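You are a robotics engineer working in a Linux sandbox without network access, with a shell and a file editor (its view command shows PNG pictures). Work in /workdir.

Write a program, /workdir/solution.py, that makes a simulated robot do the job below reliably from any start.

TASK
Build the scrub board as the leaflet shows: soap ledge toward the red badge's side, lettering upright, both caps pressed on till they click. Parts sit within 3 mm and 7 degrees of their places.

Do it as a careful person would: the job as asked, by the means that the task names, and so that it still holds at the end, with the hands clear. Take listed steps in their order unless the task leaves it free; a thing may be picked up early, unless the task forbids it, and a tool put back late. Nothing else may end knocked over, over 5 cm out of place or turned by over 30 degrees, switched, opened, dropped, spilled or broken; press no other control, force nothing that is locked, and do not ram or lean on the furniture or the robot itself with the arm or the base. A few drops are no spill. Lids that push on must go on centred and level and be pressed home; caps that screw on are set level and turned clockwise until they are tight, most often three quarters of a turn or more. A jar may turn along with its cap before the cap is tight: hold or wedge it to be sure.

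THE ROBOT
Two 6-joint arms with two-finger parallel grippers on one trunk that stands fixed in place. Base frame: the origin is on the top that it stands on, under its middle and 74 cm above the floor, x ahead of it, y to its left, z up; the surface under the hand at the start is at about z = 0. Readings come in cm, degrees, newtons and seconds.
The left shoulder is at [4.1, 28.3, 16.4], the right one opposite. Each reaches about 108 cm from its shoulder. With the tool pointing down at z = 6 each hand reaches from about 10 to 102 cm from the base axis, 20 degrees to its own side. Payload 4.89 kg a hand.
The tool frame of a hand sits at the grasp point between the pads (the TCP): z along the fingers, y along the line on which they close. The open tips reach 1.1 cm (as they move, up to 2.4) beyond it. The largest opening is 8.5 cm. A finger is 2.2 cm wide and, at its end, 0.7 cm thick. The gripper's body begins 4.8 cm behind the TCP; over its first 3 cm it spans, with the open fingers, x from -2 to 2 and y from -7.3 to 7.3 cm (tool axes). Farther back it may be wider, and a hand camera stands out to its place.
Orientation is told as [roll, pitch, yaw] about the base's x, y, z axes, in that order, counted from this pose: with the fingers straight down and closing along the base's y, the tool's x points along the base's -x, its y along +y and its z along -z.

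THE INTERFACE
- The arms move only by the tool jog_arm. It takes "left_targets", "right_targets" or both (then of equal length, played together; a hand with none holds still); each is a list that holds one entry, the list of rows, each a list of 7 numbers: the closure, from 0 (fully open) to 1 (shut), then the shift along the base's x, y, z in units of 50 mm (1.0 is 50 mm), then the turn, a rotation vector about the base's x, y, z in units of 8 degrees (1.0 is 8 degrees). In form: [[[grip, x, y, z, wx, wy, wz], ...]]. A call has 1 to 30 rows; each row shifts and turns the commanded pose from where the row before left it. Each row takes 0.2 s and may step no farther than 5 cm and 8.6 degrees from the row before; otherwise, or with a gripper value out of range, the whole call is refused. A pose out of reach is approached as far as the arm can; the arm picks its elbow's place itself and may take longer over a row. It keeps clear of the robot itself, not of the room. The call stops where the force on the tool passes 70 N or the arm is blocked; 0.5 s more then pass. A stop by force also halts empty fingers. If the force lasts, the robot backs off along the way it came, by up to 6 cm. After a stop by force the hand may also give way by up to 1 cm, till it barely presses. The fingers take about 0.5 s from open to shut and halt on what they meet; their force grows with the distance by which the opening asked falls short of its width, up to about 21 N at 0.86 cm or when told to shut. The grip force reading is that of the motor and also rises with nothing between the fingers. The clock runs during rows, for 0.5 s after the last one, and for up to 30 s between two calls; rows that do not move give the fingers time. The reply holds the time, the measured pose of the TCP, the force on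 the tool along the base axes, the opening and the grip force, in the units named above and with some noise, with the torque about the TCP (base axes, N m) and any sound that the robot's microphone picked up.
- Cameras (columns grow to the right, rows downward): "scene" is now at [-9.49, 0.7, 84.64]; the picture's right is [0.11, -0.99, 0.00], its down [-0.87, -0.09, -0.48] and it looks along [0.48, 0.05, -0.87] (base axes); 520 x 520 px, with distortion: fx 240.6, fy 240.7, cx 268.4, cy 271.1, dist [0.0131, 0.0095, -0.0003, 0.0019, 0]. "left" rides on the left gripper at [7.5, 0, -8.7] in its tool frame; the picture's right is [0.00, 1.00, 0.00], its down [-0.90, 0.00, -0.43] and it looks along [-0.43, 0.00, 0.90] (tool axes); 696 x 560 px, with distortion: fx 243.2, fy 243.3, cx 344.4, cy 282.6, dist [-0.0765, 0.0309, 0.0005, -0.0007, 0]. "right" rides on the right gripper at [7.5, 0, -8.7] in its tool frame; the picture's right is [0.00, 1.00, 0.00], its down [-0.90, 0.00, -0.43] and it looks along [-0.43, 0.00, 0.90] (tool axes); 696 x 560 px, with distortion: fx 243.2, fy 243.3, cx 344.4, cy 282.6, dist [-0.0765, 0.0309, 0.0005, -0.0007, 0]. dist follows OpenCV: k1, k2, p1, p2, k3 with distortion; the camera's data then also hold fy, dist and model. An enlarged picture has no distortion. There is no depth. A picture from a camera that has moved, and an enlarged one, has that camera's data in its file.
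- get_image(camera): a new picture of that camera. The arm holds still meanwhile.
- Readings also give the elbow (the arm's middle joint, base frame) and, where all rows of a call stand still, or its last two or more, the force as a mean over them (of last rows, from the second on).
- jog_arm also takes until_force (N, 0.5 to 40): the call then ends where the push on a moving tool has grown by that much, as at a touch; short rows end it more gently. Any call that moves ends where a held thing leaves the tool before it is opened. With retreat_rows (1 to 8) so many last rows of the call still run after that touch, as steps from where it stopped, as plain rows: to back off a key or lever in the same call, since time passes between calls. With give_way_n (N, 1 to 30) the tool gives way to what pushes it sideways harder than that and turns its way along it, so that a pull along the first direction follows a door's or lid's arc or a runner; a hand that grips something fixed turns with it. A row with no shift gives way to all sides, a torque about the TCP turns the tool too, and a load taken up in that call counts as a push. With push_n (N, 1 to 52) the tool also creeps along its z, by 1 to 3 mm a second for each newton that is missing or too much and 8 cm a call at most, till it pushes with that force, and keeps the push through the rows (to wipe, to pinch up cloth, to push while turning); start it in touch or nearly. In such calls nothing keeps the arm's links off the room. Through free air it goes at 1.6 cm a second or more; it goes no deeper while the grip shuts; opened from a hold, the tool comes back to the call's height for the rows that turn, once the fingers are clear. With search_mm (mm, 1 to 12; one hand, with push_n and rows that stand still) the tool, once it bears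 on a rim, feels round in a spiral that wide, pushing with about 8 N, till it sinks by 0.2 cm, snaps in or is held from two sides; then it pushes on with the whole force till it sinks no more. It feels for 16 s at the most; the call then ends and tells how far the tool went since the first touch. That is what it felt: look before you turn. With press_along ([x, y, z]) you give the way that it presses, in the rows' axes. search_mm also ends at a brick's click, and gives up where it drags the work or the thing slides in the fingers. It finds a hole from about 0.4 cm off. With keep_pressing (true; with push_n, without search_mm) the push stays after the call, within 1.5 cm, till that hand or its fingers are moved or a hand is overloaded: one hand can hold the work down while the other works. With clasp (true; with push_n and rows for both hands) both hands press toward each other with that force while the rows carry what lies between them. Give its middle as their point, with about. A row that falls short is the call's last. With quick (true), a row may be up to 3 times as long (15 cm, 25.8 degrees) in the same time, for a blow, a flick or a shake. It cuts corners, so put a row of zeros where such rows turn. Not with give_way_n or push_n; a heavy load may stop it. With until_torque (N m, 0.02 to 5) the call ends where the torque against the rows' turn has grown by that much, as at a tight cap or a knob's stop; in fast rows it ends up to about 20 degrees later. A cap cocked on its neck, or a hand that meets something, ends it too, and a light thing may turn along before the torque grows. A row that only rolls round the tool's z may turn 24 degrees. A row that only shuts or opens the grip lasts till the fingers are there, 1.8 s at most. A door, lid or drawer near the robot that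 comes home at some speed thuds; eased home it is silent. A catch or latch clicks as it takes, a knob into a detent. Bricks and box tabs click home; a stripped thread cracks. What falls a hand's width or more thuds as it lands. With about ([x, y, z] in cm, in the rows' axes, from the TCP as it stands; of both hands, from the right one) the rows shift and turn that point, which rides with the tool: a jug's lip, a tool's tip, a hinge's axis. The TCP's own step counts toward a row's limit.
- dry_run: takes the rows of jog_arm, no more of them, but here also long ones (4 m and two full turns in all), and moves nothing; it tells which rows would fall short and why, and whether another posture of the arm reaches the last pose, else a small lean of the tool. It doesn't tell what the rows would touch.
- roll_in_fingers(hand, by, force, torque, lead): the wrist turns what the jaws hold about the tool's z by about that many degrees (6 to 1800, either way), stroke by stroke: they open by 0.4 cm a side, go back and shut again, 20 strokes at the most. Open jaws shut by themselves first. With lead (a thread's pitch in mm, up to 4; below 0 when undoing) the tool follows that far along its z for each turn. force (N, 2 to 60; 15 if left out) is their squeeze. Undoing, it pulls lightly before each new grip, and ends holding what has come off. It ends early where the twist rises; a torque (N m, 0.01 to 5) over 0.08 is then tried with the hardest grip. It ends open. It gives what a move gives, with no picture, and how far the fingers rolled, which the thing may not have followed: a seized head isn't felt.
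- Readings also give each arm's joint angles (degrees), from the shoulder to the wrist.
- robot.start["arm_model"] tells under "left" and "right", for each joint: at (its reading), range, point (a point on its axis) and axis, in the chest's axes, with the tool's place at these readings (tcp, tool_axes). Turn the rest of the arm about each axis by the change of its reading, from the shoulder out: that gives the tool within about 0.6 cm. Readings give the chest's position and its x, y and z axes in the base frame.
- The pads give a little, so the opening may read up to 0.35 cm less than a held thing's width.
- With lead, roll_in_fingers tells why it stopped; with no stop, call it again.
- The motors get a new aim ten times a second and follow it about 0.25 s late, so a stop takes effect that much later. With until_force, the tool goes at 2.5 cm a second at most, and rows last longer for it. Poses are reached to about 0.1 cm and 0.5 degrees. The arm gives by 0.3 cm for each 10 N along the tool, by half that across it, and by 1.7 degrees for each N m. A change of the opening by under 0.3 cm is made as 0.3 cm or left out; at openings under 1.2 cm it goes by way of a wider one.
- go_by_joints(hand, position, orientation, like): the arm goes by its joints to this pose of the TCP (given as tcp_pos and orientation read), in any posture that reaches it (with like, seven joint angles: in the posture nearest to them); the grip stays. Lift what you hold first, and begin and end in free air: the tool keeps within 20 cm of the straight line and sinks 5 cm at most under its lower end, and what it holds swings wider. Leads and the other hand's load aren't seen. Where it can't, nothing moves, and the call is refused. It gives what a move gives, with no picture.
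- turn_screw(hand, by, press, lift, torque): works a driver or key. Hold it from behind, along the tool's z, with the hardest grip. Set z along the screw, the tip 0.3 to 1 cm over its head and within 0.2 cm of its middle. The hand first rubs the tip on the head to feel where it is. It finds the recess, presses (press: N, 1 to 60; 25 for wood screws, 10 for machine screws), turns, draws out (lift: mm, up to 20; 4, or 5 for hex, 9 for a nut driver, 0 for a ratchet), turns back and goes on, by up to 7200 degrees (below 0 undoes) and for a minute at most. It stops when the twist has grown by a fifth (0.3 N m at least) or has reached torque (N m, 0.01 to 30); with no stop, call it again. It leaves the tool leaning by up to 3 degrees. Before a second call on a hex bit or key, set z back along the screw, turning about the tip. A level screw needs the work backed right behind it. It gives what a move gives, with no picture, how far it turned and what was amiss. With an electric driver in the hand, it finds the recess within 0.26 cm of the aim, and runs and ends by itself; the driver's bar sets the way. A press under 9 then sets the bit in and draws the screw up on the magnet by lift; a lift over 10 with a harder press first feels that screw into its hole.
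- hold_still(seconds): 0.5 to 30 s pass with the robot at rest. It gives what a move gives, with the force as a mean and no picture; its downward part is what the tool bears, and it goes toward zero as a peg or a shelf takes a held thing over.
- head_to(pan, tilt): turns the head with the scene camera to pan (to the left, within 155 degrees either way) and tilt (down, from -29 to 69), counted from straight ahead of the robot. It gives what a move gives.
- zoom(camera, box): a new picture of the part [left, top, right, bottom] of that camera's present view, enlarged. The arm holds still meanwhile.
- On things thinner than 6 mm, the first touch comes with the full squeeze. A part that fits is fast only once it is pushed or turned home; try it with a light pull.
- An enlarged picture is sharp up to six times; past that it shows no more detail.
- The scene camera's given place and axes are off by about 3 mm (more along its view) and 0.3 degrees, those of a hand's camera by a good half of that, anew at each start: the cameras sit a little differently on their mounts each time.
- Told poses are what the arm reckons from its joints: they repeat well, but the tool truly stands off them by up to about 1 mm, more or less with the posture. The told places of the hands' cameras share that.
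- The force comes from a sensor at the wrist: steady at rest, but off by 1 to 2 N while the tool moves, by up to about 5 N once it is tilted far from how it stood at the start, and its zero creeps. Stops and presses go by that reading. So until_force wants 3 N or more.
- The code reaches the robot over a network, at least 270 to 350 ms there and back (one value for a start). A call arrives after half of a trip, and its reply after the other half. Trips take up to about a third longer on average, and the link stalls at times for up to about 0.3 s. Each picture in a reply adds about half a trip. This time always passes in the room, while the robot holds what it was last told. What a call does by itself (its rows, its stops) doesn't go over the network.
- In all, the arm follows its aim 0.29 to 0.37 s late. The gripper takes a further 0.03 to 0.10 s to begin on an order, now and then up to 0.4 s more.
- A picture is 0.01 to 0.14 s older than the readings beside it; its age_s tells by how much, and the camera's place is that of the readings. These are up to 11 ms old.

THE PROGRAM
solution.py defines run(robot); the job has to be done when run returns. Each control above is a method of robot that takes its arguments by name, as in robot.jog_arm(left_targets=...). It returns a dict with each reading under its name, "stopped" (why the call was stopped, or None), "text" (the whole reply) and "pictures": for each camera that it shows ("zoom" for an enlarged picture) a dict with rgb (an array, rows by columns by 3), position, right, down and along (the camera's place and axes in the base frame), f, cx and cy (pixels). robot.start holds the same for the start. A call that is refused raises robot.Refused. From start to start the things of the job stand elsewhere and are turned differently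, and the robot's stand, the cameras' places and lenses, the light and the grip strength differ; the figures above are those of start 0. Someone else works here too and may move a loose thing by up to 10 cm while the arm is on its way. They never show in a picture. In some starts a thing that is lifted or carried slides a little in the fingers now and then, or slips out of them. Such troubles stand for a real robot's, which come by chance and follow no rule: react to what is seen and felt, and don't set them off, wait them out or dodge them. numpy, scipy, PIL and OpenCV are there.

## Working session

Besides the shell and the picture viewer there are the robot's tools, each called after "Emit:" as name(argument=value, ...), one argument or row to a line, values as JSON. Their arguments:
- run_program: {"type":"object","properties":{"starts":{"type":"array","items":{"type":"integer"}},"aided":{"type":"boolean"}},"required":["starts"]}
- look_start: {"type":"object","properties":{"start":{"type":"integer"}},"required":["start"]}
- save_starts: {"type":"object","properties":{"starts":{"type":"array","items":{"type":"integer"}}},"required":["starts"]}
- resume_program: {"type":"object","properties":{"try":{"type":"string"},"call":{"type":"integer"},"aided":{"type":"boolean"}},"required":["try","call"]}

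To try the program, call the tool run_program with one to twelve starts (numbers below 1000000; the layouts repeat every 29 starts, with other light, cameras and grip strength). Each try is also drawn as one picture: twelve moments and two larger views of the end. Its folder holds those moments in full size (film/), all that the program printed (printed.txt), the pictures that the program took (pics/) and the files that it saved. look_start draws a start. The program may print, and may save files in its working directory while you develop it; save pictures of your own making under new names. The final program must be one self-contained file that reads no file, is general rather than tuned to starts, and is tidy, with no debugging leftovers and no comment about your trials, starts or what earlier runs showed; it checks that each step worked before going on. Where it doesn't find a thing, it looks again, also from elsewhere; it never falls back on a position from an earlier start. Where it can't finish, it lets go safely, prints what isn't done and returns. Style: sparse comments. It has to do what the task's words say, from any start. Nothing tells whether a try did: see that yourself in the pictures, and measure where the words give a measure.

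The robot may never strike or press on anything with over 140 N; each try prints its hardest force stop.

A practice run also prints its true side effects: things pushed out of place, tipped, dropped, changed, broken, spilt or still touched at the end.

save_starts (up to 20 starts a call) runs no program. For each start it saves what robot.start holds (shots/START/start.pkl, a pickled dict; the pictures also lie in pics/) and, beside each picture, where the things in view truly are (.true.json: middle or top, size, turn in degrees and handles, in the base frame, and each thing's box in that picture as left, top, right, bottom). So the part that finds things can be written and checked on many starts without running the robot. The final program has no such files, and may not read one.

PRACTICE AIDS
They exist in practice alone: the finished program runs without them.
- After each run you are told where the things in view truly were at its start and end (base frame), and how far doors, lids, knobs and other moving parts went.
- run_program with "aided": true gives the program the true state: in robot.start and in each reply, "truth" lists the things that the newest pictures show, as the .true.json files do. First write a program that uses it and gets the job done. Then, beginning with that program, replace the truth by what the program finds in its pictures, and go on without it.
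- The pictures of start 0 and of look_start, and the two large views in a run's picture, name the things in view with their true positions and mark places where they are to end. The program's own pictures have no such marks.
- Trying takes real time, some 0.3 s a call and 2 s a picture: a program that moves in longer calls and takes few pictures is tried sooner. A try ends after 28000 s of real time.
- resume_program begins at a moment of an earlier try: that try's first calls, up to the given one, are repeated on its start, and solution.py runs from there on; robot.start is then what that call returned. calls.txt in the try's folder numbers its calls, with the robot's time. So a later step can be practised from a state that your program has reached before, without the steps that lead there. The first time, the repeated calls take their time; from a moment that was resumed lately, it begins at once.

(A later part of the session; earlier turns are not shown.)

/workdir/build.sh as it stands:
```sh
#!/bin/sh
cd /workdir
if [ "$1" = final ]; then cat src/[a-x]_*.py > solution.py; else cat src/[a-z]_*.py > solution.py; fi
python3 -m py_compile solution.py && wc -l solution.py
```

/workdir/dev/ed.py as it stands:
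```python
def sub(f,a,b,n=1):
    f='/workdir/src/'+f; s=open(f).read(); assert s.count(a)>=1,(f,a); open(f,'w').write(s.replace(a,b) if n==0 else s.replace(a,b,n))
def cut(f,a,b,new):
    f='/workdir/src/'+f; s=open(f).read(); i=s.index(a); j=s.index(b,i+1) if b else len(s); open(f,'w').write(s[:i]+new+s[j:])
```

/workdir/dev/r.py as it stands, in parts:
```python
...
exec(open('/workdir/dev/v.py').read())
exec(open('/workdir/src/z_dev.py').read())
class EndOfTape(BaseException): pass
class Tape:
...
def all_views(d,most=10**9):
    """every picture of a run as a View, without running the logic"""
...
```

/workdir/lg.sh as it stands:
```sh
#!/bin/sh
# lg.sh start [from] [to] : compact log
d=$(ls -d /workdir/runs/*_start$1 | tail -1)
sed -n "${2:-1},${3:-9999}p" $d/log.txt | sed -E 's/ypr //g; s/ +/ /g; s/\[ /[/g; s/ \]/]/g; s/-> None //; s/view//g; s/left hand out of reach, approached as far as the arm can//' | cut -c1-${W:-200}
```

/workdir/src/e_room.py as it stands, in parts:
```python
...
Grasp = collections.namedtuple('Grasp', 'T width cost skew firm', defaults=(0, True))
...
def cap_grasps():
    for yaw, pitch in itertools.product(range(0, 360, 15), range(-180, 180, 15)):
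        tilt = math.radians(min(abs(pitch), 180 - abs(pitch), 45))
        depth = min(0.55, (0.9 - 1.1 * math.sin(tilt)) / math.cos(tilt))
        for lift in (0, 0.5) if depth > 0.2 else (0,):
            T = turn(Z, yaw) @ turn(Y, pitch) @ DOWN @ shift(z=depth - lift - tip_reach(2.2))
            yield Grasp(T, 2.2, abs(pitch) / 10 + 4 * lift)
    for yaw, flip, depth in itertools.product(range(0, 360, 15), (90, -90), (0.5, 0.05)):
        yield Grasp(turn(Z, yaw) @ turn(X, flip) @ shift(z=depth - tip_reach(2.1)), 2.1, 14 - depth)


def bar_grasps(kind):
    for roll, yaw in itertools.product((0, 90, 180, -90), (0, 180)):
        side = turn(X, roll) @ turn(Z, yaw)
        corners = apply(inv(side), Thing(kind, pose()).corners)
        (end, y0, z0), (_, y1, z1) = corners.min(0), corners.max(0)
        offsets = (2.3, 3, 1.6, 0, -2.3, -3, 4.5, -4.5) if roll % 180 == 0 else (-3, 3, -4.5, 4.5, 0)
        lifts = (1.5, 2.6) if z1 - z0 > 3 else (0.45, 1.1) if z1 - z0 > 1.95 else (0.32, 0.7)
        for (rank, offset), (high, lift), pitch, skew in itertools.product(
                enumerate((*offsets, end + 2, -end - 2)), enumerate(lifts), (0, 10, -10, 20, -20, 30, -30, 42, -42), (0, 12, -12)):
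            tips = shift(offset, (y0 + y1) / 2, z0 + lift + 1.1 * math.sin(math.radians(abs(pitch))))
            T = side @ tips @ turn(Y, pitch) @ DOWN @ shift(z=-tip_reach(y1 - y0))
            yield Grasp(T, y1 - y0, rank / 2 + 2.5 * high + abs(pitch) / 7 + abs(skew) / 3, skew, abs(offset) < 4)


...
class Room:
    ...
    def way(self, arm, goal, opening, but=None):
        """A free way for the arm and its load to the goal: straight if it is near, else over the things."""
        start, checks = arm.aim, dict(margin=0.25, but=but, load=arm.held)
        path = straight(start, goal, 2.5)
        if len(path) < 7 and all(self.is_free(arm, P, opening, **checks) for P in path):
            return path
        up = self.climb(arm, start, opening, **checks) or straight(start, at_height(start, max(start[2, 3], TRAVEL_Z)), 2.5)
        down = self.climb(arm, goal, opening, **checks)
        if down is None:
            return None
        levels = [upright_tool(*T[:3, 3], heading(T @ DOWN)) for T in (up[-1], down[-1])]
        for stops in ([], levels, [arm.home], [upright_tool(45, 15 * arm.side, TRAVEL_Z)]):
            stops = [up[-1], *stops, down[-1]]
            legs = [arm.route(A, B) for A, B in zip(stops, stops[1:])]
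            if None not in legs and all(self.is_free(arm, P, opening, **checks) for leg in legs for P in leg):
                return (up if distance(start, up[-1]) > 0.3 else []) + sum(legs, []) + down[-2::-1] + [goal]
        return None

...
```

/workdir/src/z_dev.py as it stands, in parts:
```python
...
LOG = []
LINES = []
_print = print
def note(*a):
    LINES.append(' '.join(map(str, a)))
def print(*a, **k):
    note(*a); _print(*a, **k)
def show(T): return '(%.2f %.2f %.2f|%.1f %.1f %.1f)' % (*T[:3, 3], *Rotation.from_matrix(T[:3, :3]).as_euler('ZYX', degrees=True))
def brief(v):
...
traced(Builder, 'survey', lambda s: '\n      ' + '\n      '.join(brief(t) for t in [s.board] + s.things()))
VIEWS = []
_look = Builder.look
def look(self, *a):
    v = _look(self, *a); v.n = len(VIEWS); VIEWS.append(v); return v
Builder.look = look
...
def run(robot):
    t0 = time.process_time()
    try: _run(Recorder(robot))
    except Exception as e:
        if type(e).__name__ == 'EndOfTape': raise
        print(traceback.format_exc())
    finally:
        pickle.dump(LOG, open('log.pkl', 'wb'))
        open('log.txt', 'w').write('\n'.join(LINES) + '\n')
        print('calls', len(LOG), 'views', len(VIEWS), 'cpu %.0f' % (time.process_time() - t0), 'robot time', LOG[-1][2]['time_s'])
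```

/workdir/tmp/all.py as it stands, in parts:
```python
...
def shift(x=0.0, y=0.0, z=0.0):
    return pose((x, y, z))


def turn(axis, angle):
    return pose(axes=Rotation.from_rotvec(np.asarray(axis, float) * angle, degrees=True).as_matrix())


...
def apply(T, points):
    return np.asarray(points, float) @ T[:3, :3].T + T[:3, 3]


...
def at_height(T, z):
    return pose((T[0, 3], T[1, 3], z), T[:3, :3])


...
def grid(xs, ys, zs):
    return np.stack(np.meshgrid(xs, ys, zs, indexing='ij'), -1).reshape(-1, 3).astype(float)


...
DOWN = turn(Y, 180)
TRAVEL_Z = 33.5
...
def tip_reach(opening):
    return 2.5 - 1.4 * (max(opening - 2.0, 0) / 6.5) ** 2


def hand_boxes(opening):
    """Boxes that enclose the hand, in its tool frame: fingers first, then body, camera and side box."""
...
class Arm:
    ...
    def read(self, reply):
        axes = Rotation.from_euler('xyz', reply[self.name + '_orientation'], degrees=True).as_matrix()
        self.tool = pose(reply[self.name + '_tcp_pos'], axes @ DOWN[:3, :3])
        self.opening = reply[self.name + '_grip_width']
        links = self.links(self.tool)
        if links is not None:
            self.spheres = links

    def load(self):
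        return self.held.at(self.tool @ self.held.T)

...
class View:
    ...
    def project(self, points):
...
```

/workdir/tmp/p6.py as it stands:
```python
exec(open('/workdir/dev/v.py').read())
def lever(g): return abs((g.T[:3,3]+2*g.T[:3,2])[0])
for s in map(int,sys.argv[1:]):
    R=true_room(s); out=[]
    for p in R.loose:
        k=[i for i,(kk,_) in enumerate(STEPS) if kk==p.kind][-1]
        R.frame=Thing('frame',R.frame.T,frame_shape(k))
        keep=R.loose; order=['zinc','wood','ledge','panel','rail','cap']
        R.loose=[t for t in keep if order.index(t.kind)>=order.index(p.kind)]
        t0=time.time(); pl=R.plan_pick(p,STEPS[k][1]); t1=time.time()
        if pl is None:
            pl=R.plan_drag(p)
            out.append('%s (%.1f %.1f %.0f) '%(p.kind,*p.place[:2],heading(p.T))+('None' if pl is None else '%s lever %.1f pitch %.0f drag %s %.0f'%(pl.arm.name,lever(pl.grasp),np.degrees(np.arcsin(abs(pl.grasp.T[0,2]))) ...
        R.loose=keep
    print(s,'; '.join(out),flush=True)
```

View /workdir/tmp/a.png

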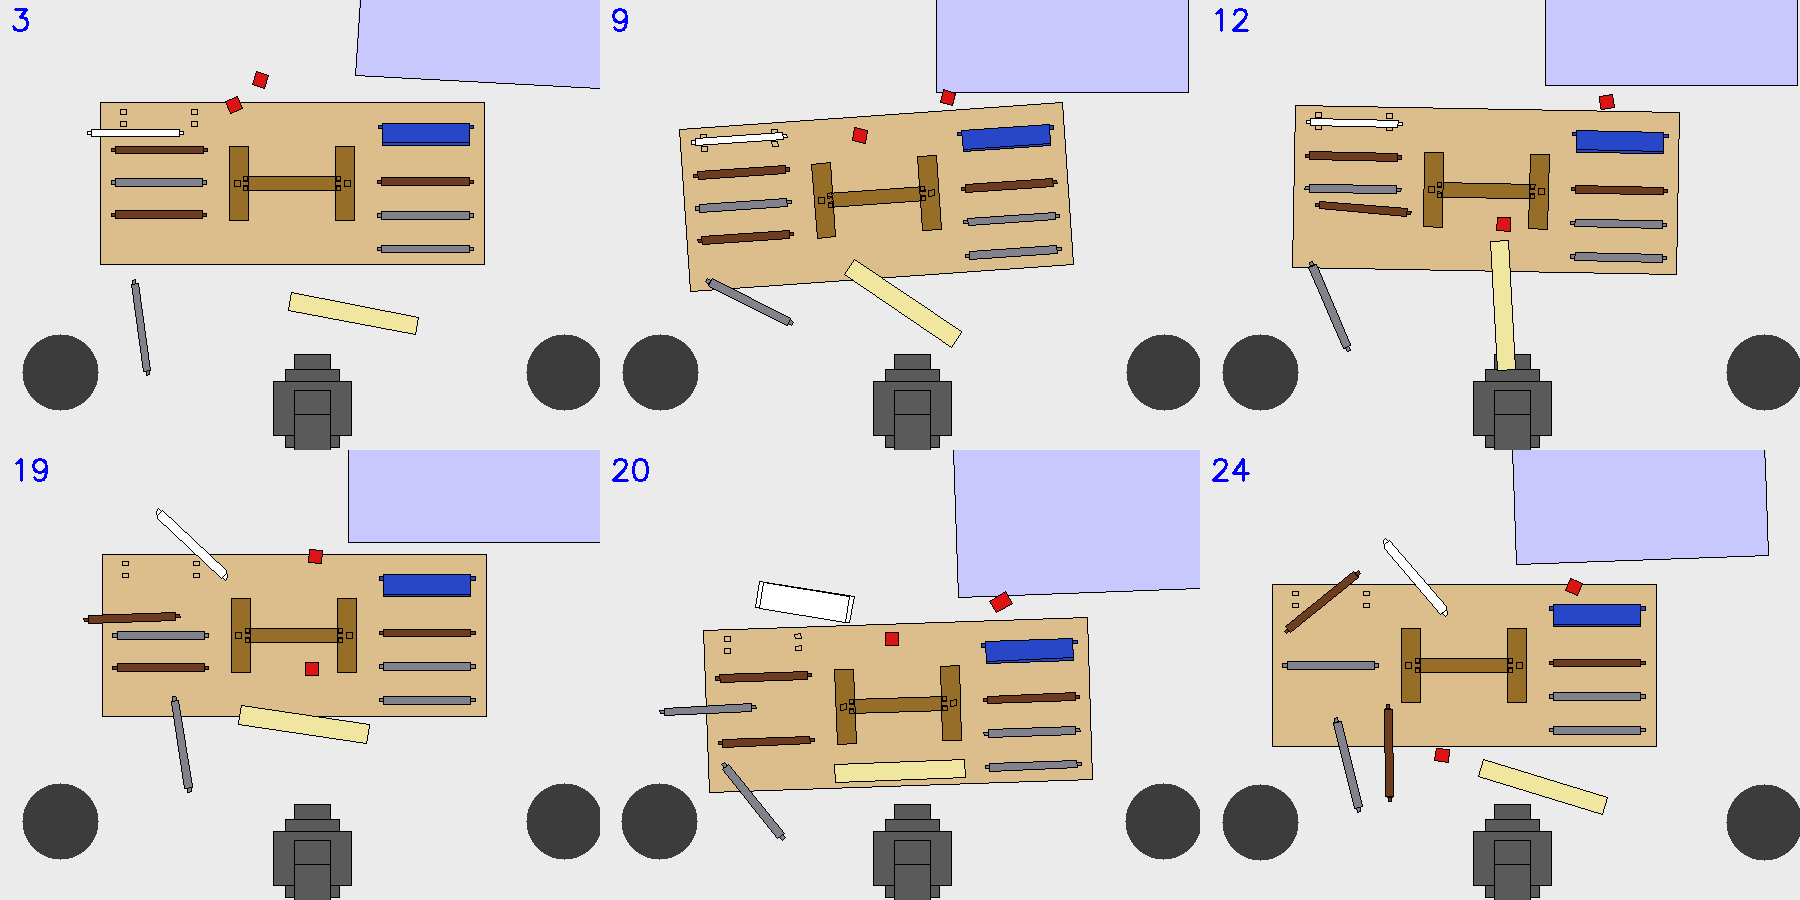

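```bash
cd /workdir && cat > tmp/e1.py <<'EOF'
exec(open('dev/ed.py').read())
E='e_room.py'; F='f_job.py'
cut(E,"        for lift in (0, 0.5) if depth","def bar_grasps",'''        for lift, aside in itertools.product((0, 0.5) if depth > 0.2 else (0,), (0, 0.55, -0.55)):
            T = turn(Z, yaw) @ turn(Y, pitch) @ DOWN @ shift(aside, 0, depth - lift - tip_reach(2.2))
            yield Grasp(T, 2.2, abs(pitch) / 10 + 4 * lift + 6 * abs(aside))
    for yaw, flip, depth in itertools.product(range(0, 360, 15), (90, -90), (0.5, 0.05)):
        yield Grasp(turn(Z, yaw) @ turn(X, flip) @ shift(z=depth - tip_reach(2.1)), 2.1, 14 - depth)


''')
EOF
python3 tmp/e1.py && ./build.sh && timeout 550 python3 tmp/p6.py 9 20; python3 -c "
for l in (3,9,12,20,24,19,10,21): print(l, [s for s in range(232,300) if s%29==l])"
```

```text
1745 solution.py
9 cap (51.7 -6.0 76) None 1+1s
20 cap (42.6 -14.8 -148) None 0+0s
3 [235, 264, 293]
9 [241, 270, 299]
12 [244, 273]
20 [252, 281]
24 [256, 285]
19 [251, 280]
10 [242, 271]
21 [253, 282]
```

Emit:
run_program(
  starts=[235,241,244,252,256,251,242,253],
  aided=true,
)

```text
start 235: the program ran to its end; ended at 2 s after 1 calls; force stops 0; side effects: none; picture: runs/018_start235/film.png
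truly, at the start (base frame, cm): scrub board frame middle [37.4, 3.3, 14.0], turned -90.0 degrees; zinc slat middle [13.4, 28.5, 1.0], turned 8.0 degrees; zinc slat middle [32.1, -18.9, 1.9], turned -90.0 degrees; zinc slat middle [37.6, 25.5, 1.9], turned -90.0 degrees; zinc slat middle [26.5, -18.9, 1.9], turned -90.0 degrees; wooden slat middle [32.2, 25.5, 1.9], turned -90.0 degrees; wooden slat middle [37.7, -18.9, 1.9], turned -90.0 degrees; wooden slat middle [43.0, 25.4, 1.9], turned -90.0 degrees; soap ledge middle [45.6, -19.0, 1.9], turned -90.0 degrees; head panel middle [45.8, 29.4, 3.1], turned 90.0 degrees; crown rail middle [15.7, -6.9, 0.7], turned -101.0 degrees; dowel cap middle [54.7, 8.6, 1.1], turned 73.0 degrees; dowel cap middle [50.5, 13.0, 2.0], turned -66.0 degrees; scrubber parts board middle [37.4, 3.3, 0.9], turned -90.0 degrees; scrub board leaflet middle [64.0, -28.8, 13.3], turned -93.0 degrees
truly, at the end (base frame, cm): scrub board frame middle [37.4, 3.3, 14.0], turned -90.0 degrees; zinc slat middle [13.4, 28.5, 1.0], turned 8.0 degrees; zinc slat middle [32.1, -18.9, 1.9], turned -90.0 degrees; zinc slat middle [37.6, 25.5, 1.9], turned -90.0 degrees; zinc slat middle [26.5, -18.9, 1.9], turned -90.0 degrees; wooden slat middle [32.2, 25.5, 1.9], turned -90.0 degrees; wooden slat middle [37.7, -18.9, 1.9], turned -90.0 degrees; wooden slat middle [43.0, 25.4, 1.9], turned -90.0 degrees; soap ledge middle [45.6, -19.0, 1.9], turned -90.0 degrees; head panel middle [45.8, 29.4, 3.1], turned 90.0 degrees; crown rail middle [15.7, -6.9, 0.7], turned -101.0 degrees; dowel cap middle [54.7, 8.6, 1.1], turned 73.0 degrees; dowel cap middle [50.5, 13.0, 2.0], turned -66.0 degrees; folded orange t-shirt middle [35.1, 64.0, 3.1],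 turned -89.0 degrees; folded orange t-shirt middle [36.1, 64.4, 1.0], turned -91.0 degrees; scrubber parts board middle [37.4, 3.3, 0.9], turned -90.0 degrees
Step 1: no free way for the right arm.
Step 1: no free way for the right arm.
Step 1: no free way for the right arm.
Step 1: no free way for the right arm.
Step 1: no free way for the right arm.
Step 1: no free way for the right arm.
Step 1: no free way for the right arm.
At the end: no free way for the right arm.
Not done: zinc, zinc, zinc, zinc, wood, wood, wood, ledge, panel, rail, cap, cap
calls 2 views 0 cpu 1 robot time 2.2

start 241: the program ran to its end; ended at 964 s after 376 calls; force stops 0; side effects: none; picture: runs/018_start241/film.png
truly, at the start (base frame, cm): scrub board frame middle [35.2, 5.9, 14.0], turned -86.0 degrees; zinc slat middle [17.7, 27.1, 1.6], turned -117.0 degrees; zinc slat middle [31.5, -16.6, 1.9], turned -86.0 degrees; zinc slat middle [33.8, 28.1, 1.9], turned -86.0 degrees; zinc slat middle [25.9, -16.9, 1.9], turned -86.0 degrees; wooden slat middle [28.4, 27.7, 1.9], turned -86.0 degrees; wooden slat middle [37.1, -16.2, 1.9], turned -86.0 degrees; wooden slat middle [39.2, 28.4, 1.9], turned -86.0 degrees; soap ledge middle [45.0, -15.7, 1.9], turned -86.0 degrees; head panel middle [44.8, 28.8, 3.1], turned -86.0 degrees; crown rail middle [17.5, 1.5, 1.3], turned -124.0 degrees; dowel cap middle [45.4, 8.7, 2.0], turned -11.0 degrees; dowel cap middle [51.7, -6.0, 1.1], turned 76.0 degrees; filter board middle [60.0, -2.0, 68.5], turned -90.0 degrees; scrubber parts board middle [35.2, 5.9, 0.9], turned -86.0 degrees; scrub board leaflet middle [64.4, -24.4, 13.3], turned -89.0 degrees
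truly, at the end (base frame, cm): scrub board frame middle [35.2, 5.9, 14.0], turned -86.0 degrees; zinc slat middle [35.2, 6.0, 11.5], turned -86.0 degrees; zinc slat middle [35.3, 6.0, 7.5], turned -86.0 degrees; zinc slat middle [35.2, 5.9, 9.5], turned -86.0 degrees; zinc slat middle [35.2, 6.0, 5.5], turned -87.0 degrees; wooden slat middle [35.2, 5.9, 15.5], turned -86.0 degrees; wooden slat middle [35.3, 5.9, 13.5], turned -86.0 degrees; wooden slat middle [35.2, 6.0, 17.5], turned -86.0 degrees; soap ledge middle [34.1, 5.8, 19.4], turned -86.0 degrees; head panel middle [35.2, 5.9, 22.1], turned -86.0 degrees; crown rail middle [35.2, 5.9, 25.2], turned 94.0 degrees; dowel cap middle [35.8, -3.2, 27.0], turned -36.0 degrees; dowel cap middle [34.6, 15.1, 27.0], turned -99.0 degrees; folded orange t-shirt middle [35.1, 64.0, 3.1], turned -89.0 degrees; scrub board leaflet middle [64.4, -24.4, 13.3], turned -89.0 degrees; black peg middle [60.7, 59.0, 0.8], turned -82.0 degrees
The scrub board is built.
calls 377 views 124 cpu 169 robot time 963.6

start 244: the program ran to its end; ended at 4 s after 1 calls; force stops 0; side effects: none; picture: runs/018_start244/film.png
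truly, at the start (base frame, cm): scrub board frame middle [36.2, 4.3, 14.0], turned -91.0 degrees; zinc slat middle [17.0, 30.4, 1.5], turned -157.0 degrees; zinc slat middle [30.7, -17.8, 1.9], turned -91.0 degrees; zinc slat middle [36.5, 26.5, 1.9], turned -91.0 degrees; zinc slat middle [25.1, -17.8, 1.9], turned -91.0 degrees; wooden slat middle [33.2, 24.8, 1.9], turned 85.0 degrees; wooden slat middle [36.3, -17.9, 1.9], turned -91.0 degrees; wooden slat middle [41.9, 26.4, 1.9], turned -91.0 degrees; soap ledge middle [44.3, -18.0, 1.9], turned -91.0 degrees; head panel middle [47.5, 26.3, 3.1], turned -91.0 degrees; crown rail middle [17.1, 1.5, 1.3], turned -177.0 degrees; dowel cap middle [51.0, -15.8, 1.1], turned 97.0 degrees; dowel cap middle [30.6, 1.4, 2.0], turned -91.0 degrees; scrub board leaflet middle [63.9, -31.4, 13.3], turned -93.0 degrees; scrubber parts board middle [36.2, 4.3, 0.9], turned -91.0 degrees
truly, at the end (base frame, cm): scrub board frame middle [36.2, 4.3, 14.0], turned -91.0 degrees; zinc slat middle [17.0, 30.4, 1.5], turned -157.0 degrees; zinc slat middle [30.7, -17.8, 1.9], turned -91.0 degrees; zinc slat middle [36.5, 26.5, 1.9], turned -91.0 degrees; zinc slat middle [25.1, -17.8, 1.9], turned -91.0 degrees; wooden slat middle [33.2, 24.8, 1.9], turned 85.0 degrees; wooden slat middle [36.3, -17.9, 1.9], turned -91.0 degrees; wooden slat middle [41.9, 26.4, 1.9], turned -91.0 degrees; soap ledge middle [44.3, -18.0, 1.9], turned -91.0 degrees; head panel middle [47.5, 26.3, 3.1], turned -91.0 degrees; crown rail middle [17.1, 1.5, 1.3], turned -177.0 degrees; dowel cap middle [51.0, -15.8, 1.1], turned 97.0 degrees; dowel cap middle [30.6, 1.4, 2.0], turned -91.0 degrees; scrub board leaflet middle [63.9, -31.4, 13.3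], turned -93.0 degrees; scrubber parts board middle [36.2, 4.3, 0.9], turned -91.0 degrees
Traceback (most recent call last):
  File "solution.py", line 1738, in run
    try: _run(Recorder(robot))
         ~~~~^^^^^^^^^^^^^^^^^
  File "solution.py", line 1661, in run
    builder.build()
    ~~~~~~~~~~~~~^^
  File "solution.py", line 1645, in build
    self.survey()
    ~~~~~~~~~~~^^
  File "solution.py", line 1694, in g
    r = f(self, *a, **k)
  File "solution.py", line 1296, in survey
    arm.grey = table_colour([v for v in views if v.arm is arm])
               ~~~~~~~~~~~~^^^^^^^^^^^^^^^^^^^^^^^^^^^^^^^^^^^^
  File "solution.py", line 578, in table_colour
    return np.median(np.vstack([sample(v.soft, v.project(points[v.sees(points)])) for v in views]), 0)
                     ~~~~~~~~~^^^^^^^^^^^^^^^^^^^^^^^^^^^^^^^^^^^^^^^^^^^^^^^^^^^^^^^^^^^^^^^^^^^^
ValueError: need at least one array to concatenate

calls 2 views 0 cpu 0 robot time 4.1

start 252: the program ran to its end; ended at 1626 s after 638 calls; force stops 0; side effects: none; picture: runs/018_start252/film.png
truly, at the start (base frame, cm): scrub board frame middle [25.5, 2.3, 14.0], turned -88.0 degrees; zinc slat middle [9.5, 26.5, 1.7], turned 39.0 degrees; zinc slat middle [21.0, -20.0, 1.9], turned -88.0 degrees; zinc slat middle [24.7, 34.0, 1.9], turned 93.0 degrees; zinc slat middle [15.4, -20.2, 1.9], turned -88.0 degrees; wooden slat middle [19.4, 24.3, 1.9], turned -88.0 degrees; wooden slat middle [26.6, -19.9, 1.9], turned -88.0 degrees; wooden slat middle [30.2, 24.7, 1.9], turned -88.0 degrees; soap ledge middle [34.5, -19.6, 1.9], turned -88.0 degrees; head panel middle [42.6, 17.9, 0.6], turned -99.0 degrees; crown rail middle [14.5, 2.0, 1.6], turned -88.0 degrees; dowel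 cap middle [42.6, -14.8, 1.2], turned -148.0 degrees; dowel cap middle [36.5, 3.3, 2.0], turned -90.0 degrees; scrub board leaflet middle [53.8, -28.4, 13.3], turned -88.0 degrees; black peg middle [50.7, 59.0, 0.8], turned -82.0 degrees; teal peg middle [50.7, 65.5, 0.8], turned -96.0 degrees
truly, at the end (base frame, cm): scrub board frame middle [25.5, 2.3, 14.0], turned -88.0 degrees; zinc slat middle [25.5, 2.3, 11.5], turned 92.0 degrees; zinc slat middle [25.5, 2.4, 5.5], turned -88.0 degrees; zinc slat middle [25.5, 2.3, 9.5], turned 92.0 degrees; zinc slat middle [25.5, 2.4, 7.5], turned 92.0 degrees; wooden slat middle [25.5, 2.2, 13.5], turned -89.0 degrees; soap ledge middle [24.3, 2.3, 19.4], turned -88.0 degrees; head panel middle [25.5, 2.3, 22.1], turned 92.0 degrees; crown rail middle [25.6, 2.4, 25.2], turned 92.0 degrees; dowel cap middle [42.6, -14.8, 1.2], turned -148.0 degrees; dowel cap middle [25.8, -6.8, 27.0], turned -119.0 degrees; scrub board leaflet middle [53.8, -28.4, 13.3], turned -88.0 degrees; black peg middle [50.7, 59.0, 0.8], turned -82.0 degrees; folded orange t-shirt middle [25.1, 64.0, 3.1], turned -89.0 degrees; folded orange t-shirt middle [26.1, 64.4, 1.0], turned -91.0 degrees; teal peg middle [50.7, 65.5, 0.8], turned -96.0 degrees
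Step 2: the zinc is no longer where it was.
Step 12: the cap is not where it was.
Step 12: the cap is not where it was.
Step 12: the cap is not where it was.
Step 12: the cap is not where it was.
Step 12: the cap is not where it was.
Step 12: the cap is not where it was.
Not done: cap
calls 639 views 247 cpu 226 robot time 1625.5

start 256: the program did not end by itself; ended at 783 s after 329 calls; force stops 0; side effects: none; picture: runs/018_start256/film.png
truly, at the start (base frame, cm): scrub board frame middle [32.1, 8.0, 14.0], turned -90.0 degrees; zinc slat middle [15.6, 27.4, 1.7], turned 14.0 degrees; zinc slat middle [26.9, -14.2, 1.9], turned -90.0 degrees; zinc slat middle [32.1, 30.2, 1.9], turned -90.0 degrees; zinc slat middle [21.3, -14.2, 1.9], turned -90.0 degrees; wooden slat middle [17.6, 20.5, 1.8], turned -179.0 degrees; wooden slat middle [32.5, -14.2, 1.9], turned -90.0 degrees; wooden slat middle [42.6, 31.6, 1.9], turned 129.0 degrees; soap ledge middle [40.4, -14.2, 1.9], turned -90.0 degrees; head panel middle [46.5, 16.1, 3.0], turned -140.0 degrees; crown rail middle [11.8, -5.2, 0.7], turned -107.0 degrees; dowel cap middle [17.1, 11.6, 1.1], turned -98.0 degrees; dowel cap middle [45.2, -10.3, 2.0], turned -112.0 degrees; scrub board leaflet middle [59.3, -21.4, 13.3], turned -88.0 degrees; scrubber parts board middle [32.1, 8.0, 0.9], turned -90.0 degrees
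truly, at the end (base frame, cm): scrub board frame middle [32.1, 7.9, 14.0], turned -90.0 degrees; zinc slat middle [32.2, 8.0, 11.5], turned -90.0 degrees; zinc slat middle [32.1, 8.0, 7.5], turned -90.0 degrees; zinc slat middle [32.2, 8.0, 9.5], turned 90.0 degrees; zinc slat middle [32.2, 8.0, 5.5], turned -90.0 degrees; wooden slat middle [17.6, 20.5, 1.8], turned -179.0 degrees; wooden slat middle [32.1, 7.9, 15.5], turned -90.0 degrees; wooden slat middle [32.2, 8.0, 13.5], turned 90.0 degrees; soap ledge middle [40.4, -14.2, 1.9], turned -90.0 degrees; head panel middle [46.6, 16.1, 3.0], turned -140.0 degrees; crown rail middle [11.8, -5.2, 0.7], turned -107.0 degrees; dowel cap middle [17.1, 11.6, 1.1], turned -98.0 degrees; dowel cap middle [45.2, -10.3, 2.0], turned -112.0 degrees; folded orange t-shirt middle [30.1, 69.0, 3.1], turned -89.0 degrees; folded orange t-shirt middle [31.1, 69.4, 1.0], turned -91.0 degrees; black peg middle [55.7, 64.0, 0.8], turned -82.0 degrees
Step 6: the wood is no longer where it was.
Step 7: no wood can be picked up.
Step 7: no wood can be picked up.

start 251: the program ran to its end; ended at 3 s after 1 calls; force stops 0; side effects: none; picture: runs/018_start251/film.png
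truly, at the start (base frame, cm): scrub board frame middle [37.1, 3.0, 14.0], turned -90.0 degrees; zinc slat middle [19.0, 21.7, 1.6], turned 9.0 degrees; zinc slat middle [31.9, -19.2, 1.9], turned -90.0 degrees; zinc slat middle [37.1, 25.2, 1.9], turned -90.0 degrees; zinc slat middle [26.3, -19.2, 1.9], turned -90.0 degrees; wooden slat middle [31.7, 25.2, 1.9], turned -90.0 degrees; wooden slat middle [37.5, -19.2, 1.9], turned -90.0 degrees; wooden slat middle [40.0, 30.0, 1.9], turned 92.0 degrees; soap ledge middle [45.4, -19.2, 1.9], turned -90.0 degrees; head panel middle [52.0, 20.0, 2.9], turned 46.0 degrees; crown rail middle [22.4, 1.3, 1.4], turned 81.0 degrees; dowel cap middle [50.2, -0.6, 2.0], turned 85.0 degrees; dowel cap middle [31.5, 0.0, 2.0], turned -90.0 degrees; scrap tray middle [60.0, 20.5, 70.4], turned -90.0 degrees; filter board middle [60.0, -2.0, 68.5], turned -90.0 degrees; scrubber parts board middle [37.1, 3.0, 0.9], turned -90.0 degrees
truly, at the end (base frame, cm): scrub board frame middle [37.1, 3.0, 14.0], turned -90.0 degrees; zinc slat middle [19.0, 21.7, 1.6], turned 9.0 degrees; zinc slat middle [31.9, -19.2, 1.9], turned -90.0 degrees; zinc slat middle [37.1, 25.2, 1.9], turned -90.0 degrees; zinc slat middle [26.3, -19.2, 1.9], turned -90.0 degrees; wooden slat middle [31.7, 25.2, 1.9], turned -90.0 degrees; wooden slat middle [37.5, -19.2, 1.9], turned -90.0 degrees; wooden slat middle [40.0, 30.0, 1.9], turned 92.0 degrees; soap ledge middle [45.4, -19.2, 1.9], turned -90.0 degrees; head panel middle [52.0, 20.0, 2.9], turned 46.0 degrees; crown rail middle [22.4, 1.3, 1.4], turned 81.0 degrees; dowel cap middle [50.2, -0.6, 2.0], turned 85.0 degrees; dowel cap middle [31.5, 0.0, 2.0], turned -90.0 degrees; folded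 orange t-shirt middle [35.1, 64.0, 3.1], turned -89.0 degrees; folded orange t-shirt middle [36.1, 64.4, 1.0], turned -91.0 degrees; filter board middle [60.0, -2.0, 68.5], turned -90.0 degrees
Step 1: no free way for the right arm.
Step 1: no free way for the right arm.
Step 1: no free way for the right arm.
Step 1: no free way for the right arm.
Step 1: no free way for the right arm.
Step 1: no free way for the right arm.
Step 1: no free way for the right arm.
At the end: no free way for the right arm.
Not done: zinc, zinc, zinc, zinc, wood, wood, wood, ledge, panel, rail, cap, cap
calls 2 views 0 cpu 1 robot time 3.1

start 242: the program ran to its end; ended at 1183 s after 485 calls; force stops 0; side effects: none; picture: runs/018_start242/film.png
truly, at the start (base frame, cm): scrub board frame middle [32.0, 7.3, 14.0], turned -89.0 degrees; zinc slat middle [21.1, 33.4, 1.9], turned -85.0 degrees; zinc slat middle [27.0, -14.9, 1.9], turned -89.0 degrees; zinc slat middle [31.5, 36.8, 1.9], turned 96.0 degrees; zinc slat middle [21.4, -15.0, 1.9], turned -89.0 degrees; wooden slat middle [26.4, 29.5, 1.9], turned -89.0 degrees; wooden slat middle [32.6, -14.9, 1.9], turned -89.0 degrees; wooden slat middle [37.2, 29.6, 1.9], turned -89.0 degrees; soap ledge middle [40.6, -14.8, 1.9], turned -89.0 degrees; head panel middle [42.8, 29.6, 3.1], turned -89.0 degrees; crown rail middle [17.9, 6.1, 1.5], turned -82.0 degrees; dowel cap middle [49.2, 18.4, 1.1], turned -31.0 degrees; dowel cap middle [42.1, 10.4, 2.0], turned -53.0 degrees; scrub board leaflet middle [58.7, -22.6, 13.3], turned -92.0 degrees; scrubber parts board middle [32.0, 7.3, 0.9], turned -89.0 degrees; black peg middle [55.7, 64.0, 0.8], turned -82.0 degrees
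truly, at the end (base frame, cm): scrub board frame middle [32.0, 7.3, 14.0], turned -89.0 degrees; zinc slat middle [32.1, 7.3, 11.5], turned -89.0 degrees; zinc slat middle [32.1, 7.4, 7.5], turned -89.0 degrees; zinc slat middle [32.0, 7.3, 9.5], turned 90.0 degrees; zinc slat middle [32.0, 7.4, 5.5], turned -89.0 degrees; wooden slat middle [32.1, 7.3, 15.5], turned -89.0 degrees; wooden slat middle [32.0, 7.4, 13.5], turned -89.0 degrees; wooden slat middle [32.0, 7.3, 17.5], turned 91.0 degrees; soap ledge middle [30.9, 7.4, 19.4], turned -89.0 degrees; head panel middle [32.0, 7.3, 22.1], turned 91.0 degrees; crown rail middle [32.1, 7.4, 25.2], turned 91.0 degrees; dowel cap middle [32.0, 16.5, 27.0], turned 22.0 degrees; dowel cap middle [32.1, -1.8, 27.0], turned -53.0 degrees; folded orange t-shirt middle [30.1, 69.0, 3.1], turned -89.0 degrees; scrub board leaflet middle [58.7, -22.6, 13.3], turned -92.0 degrees; folded orange t-shirt middle [31.1, 69.4, 1.0], turned -91.0 degrees
solution.py:1688: UserWarning: Gimbal lock detected. Setting third angle to zero since it is not possible to uniquely determine all angles.
  if isinstance(v, (tuple, list)): return '[' + ', '.join(map(brief, v)) + ']'
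Step 12: the cap is no longer where it was.
The scrub board is built.
calls 486 views 156 cpu 167 robot time 1182.5

start 253: the program ran to its end; ended at 1272 s after 422 calls; force stops 0; side effects: none; picture: runs/018_start253/film.png
truly, at the start (base frame, cm): scrub board frame middle [26.3, 3.6, 14.0], turned -88.0 degrees; zinc slat middle [4.3, 21.7, 1.0], turned -113.0 degrees; zinc slat middle [22.1, -18.8, 1.9], turned -88.0 degrees; zinc slat middle [25.4, 25.8, 1.9], turned -88.0 degrees; zinc slat middle [16.5, -19.0, 1.9], turned -88.0 degrees; wooden slat middle [19.7, 29.6, 1.9], turned 111.0 degrees; wooden slat middle [27.7, -18.6, 1.9], turned -88.0 degrees; wooden slat middle [30.8, 26.0, 1.9], turned -88.0 degrees; soap ledge middle [35.6, -18.2, 1.9], turned -88.0 degrees; head panel middle [41.6, 26.8, 1.5], turned -52.0 degrees; crown rail middle [12.4, 1.1, 1.5], turned -89.0 degrees; dowel cap middle [20.6, 6.4, 2.0], turned -88.0 degrees; dowel cap middle [39.0, 4.6, 2.0], turned -147.0 degrees; scrub board leaflet middle [54.0, -24.9, 13.3], turned -90.0 degrees; filter board middle [50.0, -2.0, 68.5], turned -90.0 degrees; black peg middle [50.7, 59.0, 0.8], turned -82.0 degrees
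truly, at the end (base frame, cm): scrub board frame middle [26.3, 3.6, 14.0], turned -88.0 degrees; zinc slat middle [26.3, 3.5, 9.5], turned -87.0 degrees; zinc slat middle [24.7, -16.1, 1.9], turned -86.0 degrees; zinc slat middle [26.3, 3.7, 7.5], turned -88.0 degrees; zinc slat middle [26.3, 3.6, 5.5], turned -87.0 degrees; wooden slat middle [19.7, 29.6, 1.9], turned 111.0 degrees; wooden slat middle [27.7, -18.6, 1.9], turned -88.0 degrees; wooden slat middle [30.8, 26.0, 1.9], turned -88.0 degrees; soap ledge middle [35.6, -18.2, 1.9], turned -88.0 degrees; head panel middle [41.6, 26.8, 1.5], turned -52.0 degrees; crown rail middle [12.4, 1.1, 1.4], turned -89.0 degrees; dowel cap middle [20.6, 6.4, 2.0], turned -88.0 degrees; dowel cap middle [39.0, 4.6, 2.0], turned -147.0 degrees; scrub board leaflet middle [54.0, -24.9, 13.3], turned -90.0 degrees; black peg middle [50.7, 59.0, 0.8], turned -82.0 degrees; folded orange t-shirt middle [25.1, 64.0, 3.1], turned -89.0 degrees
Step 1: the zinc is no longer where it was.
Step 4: no zinc can be picked up.
Step 4: no zinc can be picked up.
Step 4: no zinc can be picked up.
Step 4: no zinc can be picked up.
Step 4: no zinc can be picked up.
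Step 4: no zinc can be picked up.
Not done: zinc, wood, wood, wood, ledge, panel, rail, cap, cap
calls 423 views 183 cpu 399 robot time 1272.0
```

```bash
cd /workdir && for s in 235 244 251; do python3 - <<EOF
import pickle
L=pickle.load(open('runs/018_start$s/log.pkl','rb'))
for n,a,r in L: print(n,[r[k] for k in ('left_tcp_pos','left_orientation','right_tcp_pos','right_orientation')], r.get('stopped'))
EOF
done; ls runs/018_start256; tail -5 runs/018_start256/calls.txt | cut -c1-200; cat runs/018_start256/printed.txt | tail -5
python3 - <<'EOF'
import pickle,numpy as np
for s in range(40):
    r=pickle.load(open(f'/workdir/shots/{s}/start.pkl','rb')); print(s,[np.round(r[k]).astype(int).tolist() for k in ('left_tcp_pos','right_tcp_pos')],end='; ')
EOF
```

```text
start [[37.55, 29.08, 36.37], [0.1, 0.0, 0.1], [37.51, -10.23, 40.09], [0.1, -0.1, 0.0]] None
jog_arm [[38.05, 44.98, 33.54], [0.0, 0.1, 0.1], [37.51, -10.22, 40.09], [0.1, -0.1, 0.0]] None
start [[39.17, 26.86, 39.29], [0.0, 0.0, 0.0], [55.54, -8.23, 33.87], [0.0, 0.0, 0.0]] None
jog_arm [[39.17, 26.86, 39.29], [0.0, 0.0, 0.0], [38.02, -44.98, 33.54], [0.0, 0.2, 0.2]] None
start [[42.1, 21.85, 36.46], [0.0, 0.0, 0.0], [37.51, -9.95, 37.61], [0.0, 0.1, 0.0]] None
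jog_arm [[38.01, 44.95, 33.5], [0.0, 0.2, -0.1], [37.52, -9.95, 37.6], [0.0, 0.1, 0.0]] None
calls.txt
film
film.png
pics
printed.txt
solution.py
325 776.1 s get_image
326 778.8 s jog_arm
327 779.1 s get_image
328 781.9 s jog_arm
329 782.5 s get_image
Step 6: the wood is no longer where it was.
Step 7: no wood can be picked up.
Step 7: no wood can be picked up.
0 [[41, 24, 43], [38, -9, 43]]; 1 [[36, 31, 39], [47, 2, 30]]; 2 [[38, 28, 39], [39, -4, 37]]; 3 [[39, 28, 42], [38, -7, 38]]; 4 [[42, 23, 41], [37, -12, 40]]; 5 [[33, 20, 38], [55, -9, 33]]; 6 [[33, 34, 39], [38, -6, 36]]; 7 [[64, 42, 33], [53, -19, 35]]; 8 [[41, 23, 41], [60, -27, 34]]; 9 [[59, 44, 32], [39, -4, 42]]; 10 [[49, 51, 32], [47, -1, 30]]; 11 [[37, 30, 42], [38, -8, 41]]; 12 [[46, 39, 33], [38, -6, 41]]; 13 [[41, 24, 41], [38, -8, 36]]; 14 [[37, 42, 40], [39, 4, 38]]; 15 [[40, 26, 37], [53, -18, 33]]; 16 [[54, 31, 33], [37, -10, 37]]; 17 [[49, 27, 36], [38, -10, 36]]; 18 [[55, 55, 33], [56, -5, 34]]; 19 [[39, 28, 38], [37, -10, 40]]; 20 [[32, 22, 36], [56, -5, 32]]; 21 [[58, 41, 34], [56, -7, 30]]; 22 [[46, 43, 34], [56, -8, 30]]; 23 [[33, 34, 43], [56, -7, 30]]; 24 [[33, 20, 40], [54, -15, 30]]; 25 [[39, 27, 38], [55, -12, 34]]; 26 [[50, 25, 36], [38, -8, 41]]; 27 [[59, 37, 34], [53, -18, 34]]; 28 [[42, 22, 38], [38, -7, 37]]; 29 [[40, 25, 42], [38, -9, 38]]; 30 [[37, 30, 38], [39, -5, 43]]; 31 [[41, 38, 40], [39, -3, 36]]; 32 [[53, 35, 33], [56, -5, 34]]; 33 [[36, 16, 37], [38, -8, 39]]; 34 [[36, 31, 38], [55, -10, 30]]; 35 [[54, 47, 33], [47, -1, 30]]; 36 [[41, 24, 41], [46, -10, 36]]; 37 [[41, 24, 37], [36, -16, 43]]; 38 [[41, 25, 41], [39, -4, 42]]; 39 [[54, 50, 34], [47, -4, 30]]; 
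```

```bash
cd /workdir && cat > tmp/e1.py <<'EOF'
exec(open('dev/ed.py').read())
sub('e_room.py',"at_height(start, max(start[2, 3], TRAVEL_Z)), 2.5)","at_height(start, max(start[2, 3] * bool(arm.held), TRAVEL_Z)), 2.5)")
sub('z_dev.py',"v.n = len(VIEWS); VIEWS.append(v); return v","v.n = len(VIEWS); VIEWS.append(v if KEEP else None); return v")
sub('z_dev.py',"VIEWS = []\n","VIEWS = []\nKEEP = False\nimport warnings; warnings.filterwarnings('ignore', 'Gimbal')\n")
sub('z_dev.py',"""def note(*a):
    LINES.append(' '.join(map(str, a)))
""","""def note(*a):
    LINES.append(' '.join(map(str, a)))
    if not KEEP: open('log.txt', 'a').write(LINES[-1] + '\\n')
""")
sub('z_dev.py',"""        open('log.txt', 'w').write('\\n'.join(LINES) + '\\n')
        print('calls', len(LOG), 'views', len(VIEWS), 'cpu %.0f' % (time.process_time() - t0), 'robot time', LOG[-1][2]['time_s'])""",
"""        import resource
        print('cpu %.0f' % (time.process_time() - t0), 'MB', resource.getrusage(0).ru_maxrss >> 10)""")
EOF
python3 tmp/e1.py; sed -i "s#^class EndOfTape#KEEP=True\nclass EndOfTape#" dev/r.py; W=190 ./lg.sh 253 | grep -v -E "hold|lookout|seated" | sed -n '14,75p'
```

```text
 zinc 0.74 (22.09 -18.79 1.80|92.5 0.1 -0.3)
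 zinc 0.73 (25.30 25.81 1.86|92.5 -0.0 0.2)
 zinc 0.72 (16.46 -19.04 1.77|92.5 -0.1 0.2)
 zinc 0.64 (4.33 21.73 0.92|67.1 -0.1 -0.0)
 wood 0.73 (27.68 -18.53 1.80|92.4 -0.1 -0.3)
 panel 0.58 (41.66 26.81 1.48|127.5 -7.5 88.2)
 #45 inspect [zinc 0.74 (22.09 -18.79 1.80|92.5 0.1 -0.3)] -> [zinc 0.71 (22.11 -18.76 1.75|92.4 -0.1 -0.4), [17, 18]] 
Step 1: the zinc is no longer where it was.
 #87 survey [] 
 board 0.76 (26.27 3.67 -0.01|-87.6 0.0 -0.0)
 frame 0.78 (26.28 3.62 0.92|-87.5 0.1 -0.0)
 leaflet 0.91 (44.31 -24.90 0.49|-89.7 -0.0 -30.1)
 cap 0.98 (39.25 4.75 1.50|0.0 0.0 0.0)
 cap 0.97 (20.75 6.50 1.50|0.0 0.0 0.0)
 ledge 0.83 (36.72 -18.19 1.45|-87.6 -0.0 0.2)
 wood 0.67 (30.61 26.01 1.84|92.8 -0.0 0.3)
 wood 0.65 (27.59 -18.59 1.63|92.6 1.2 2.1)
 wood 0.64 (19.62 29.67 1.82|110.7 -0.0 -0.0)
 rail 0.71 (12.42 1.17 1.28|90.6 -0.1 -22.6)
 panel 0.66 (41.57 26.84 1.55|127.4 -6.4 84.1)
 zinc 0.76 (25.28 25.79 1.89|92.6 -0.0 0.4)
 zinc 0.72 (24.71 -16.07 1.82|93.6 0.1 0.3)
 zinc 0.70 (16.47 -19.06 1.85|92.5 0.0 0.1)
 zinc 0.63 (4.32 21.71 0.96|67.3 -0.1 -0.1)
 #92 inspect [zinc 0.70 (16.47 -19.06 1.85|92.5 0.0 0.1)] -> [zinc 0.77 (16.47 -19.01 1.76|92.4 -0.1 -0.3), [38, 39]] 
 #97 take [right, zinc 0.77 (16.47 -19.01 1.76|92.4 -0.1 -0.3), G[(2.30 0.00 1.95|180.0 0.0 180.0) w1.3 c0.0], 3.30, [38, 39]] open 1.32 last 0.68
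 #108 lower [right, (0.00 0.00 4.50|180.0 0.0 0.0), 9.30, 20.75] -> True 
 #118 inspect [zinc 0.76 (25.28 25.79 1.89|92.6 -0.0 0.4)] -> [zinc 0.66 (25.37 25.84 1.87|92.5 -0.0 -0.4), [47, 48]] 
 #123 take [left, zinc 0.66 (25.37 25.84 1.87|92.5 -0.0 -0.4), G[(1.87 -0.00 2.10|-0.0 -10.0 180.0) w1.3 c3.4], 3.30, [47, 48]] open 1.32 last 0.63
 #134 lower [left, (0.00 0.00 6.50|180.0 0.0 0.0), 8.10, 18.75] -> True 
 #144 inspect [zinc 0.63 (4.32 21.71 0.96|67.3 -0.1 -0.1)] -> [zinc 0.73 (4.43 21.74 0.96|67.1 -0.0 -0.1), [56, 57]] 
 #149 take [left, zinc 0.73 (4.43 21.74 0.96|67.1 -0.0 -0.1), G[(-2.73 0.00 2.10|-0.0 -10.0 180.0) w1.3 c1.4], 3.30, [56, 57]] open 1.29 last 0.57
 #160 lower [left, (0.00 0.00 8.50|180.0 0.0 0.0), 8.70, 16.75] -> True 
 #170 inspect [zinc 0.72 (24.71 -16.07 1.82|93.6 0.1 0.3)] -> [zinc 0.73 (24.73 -16.02 1.77|93.7 -0.1 -0.4), [65, 66]] 
 #170 plan_drag [zinc 0.73 (24.73 -16.02 1.77|93.7 -0.1 -0.4)] 
 #174 inspect [wood 0.65 (27.59 -18.59 1.63|92.6 1.2 2.1)] -> [wood 0.73 (27.66 -18.51 1.75|92.4 -0.0 -0.0), [67, 68]] 
 #174 plan_drag [wood 0.73 (27.66 -18.51 1.75|92.4 -0.0 -0.0)] 
 #174 put_aside [wood 0.65 (27.59 -18.59 1.63|92.6 1.2 2.1)] 
Step 4: no zinc can be picked up.
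 #217 inspect [rail 0.50 (11.67 1.15 1.48|90.7 0.1 90.0)] -> [rail 0.55 (12.48 1.22 1.56|90.6 -1.1 -25.7), [87, 88]] 
 #217 survey [] 
 board 0.76 (26.27 3.67 -0.01|-87.6 0.0 -0.0)
 frame 0.76 (26.27 3.61 0.90|-87.6 0.1 -0.0)
 leaflet 0.90 (44.31 -24.90 0.51|-89.8 -0.1 -30.1)
 cap 0.98 (39.25 4.75 1.50|0.0 0.0 0.0)
 cap 0.98 (20.75 6.50 1.50|0.0 0.0 0.0)
 ledge 0.86 (36.73 -18.18 1.49|-87.5 0.1 0.1)
 wood 0.68 (19.59 29.67 1.85|110.7 -0.0 0.2)
 wood 0.67 (27.65 -18.60 1.67|92.5 -0.0 -0.2)
 wood 0.66 (30.68 26.03 1.90|92.7 0.0 0.2)
 panel 0.64 (41.50 26.79 1.19|127.5 -3.7 94.3)
 zinc 0.72 (24.70 -16.07 1.83|93.7 -0.0 0.3)
 rail 0.55 (12.48 1.22 1.56|90.6 -1.1 -25.7)
 #222 inspect [zinc 0.72 (24.70 -16.07 1.83|93.7 -0.0 0.3)] -> [zinc 0.71 (24.76 -16.02 1.74|93.7 -0.1 -0.6), [89, 90]] 
 #222 plan_drag [zinc 0.71 (24.76 -16.02 1.74|93.7 -0.1 -0.6)] 
 #226 inspect [wood 0.67 (27.65 -18.60 1.67|92.5 -0.0 -0.2)] -> [wood 0.74 (27.67 -18.48 1.80|92.4 0.1 0.1), [91, 92]] 
 #226 plan_drag [wood 0.74 (27.67 -18.48 1.80|92.4 0.1 0.1)] 
 #226 put_aside [wood 0.67 (27.65 -18.60 1.67|92.5 -0.0 -0.2)] 
Step 4: no zinc can be picked up.
 #265 survey [] 
 board 0.76 (26.27 3.67 -0.01|-87.6 0.0 -0.0)
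 frame 0.76 (26.28 3.62 0.91|-87.5 0.0 -0.0)
```

```bash
cd /workdir && cat > tmp/s4.py <<'EOF'
exec(open('/workdir/dev/r.py').read())
R,V=all_views(253,20)
v=V[19]; g=1.65; tip=tip_reach(3.3)
im=cv2.resize(v.rgb,None,fx=6,fy=6,interpolation=cv2.INTER_CUBIC)
for b,c in zip(hand_boxes(3.3),[(255,0,0),(0,255,0),(0,0,255)]*1):
    C=grid(*b.T); P=(v.project(apply(v.tool,C))+0.5)*6
    for i,j in itertools.combinations(range(8),2):
        if (C[i]!=C[j]).sum()==1: cv2.line(im,tuple(P[i].astype(int)),tuple(P[j].astype(int)),c,1)
cv2.imwrite('tmp/a.png',im[1700:2700,1400:2800,::-1])
EOF
python3 tmp/s4.py
```

```text
(no output)
```

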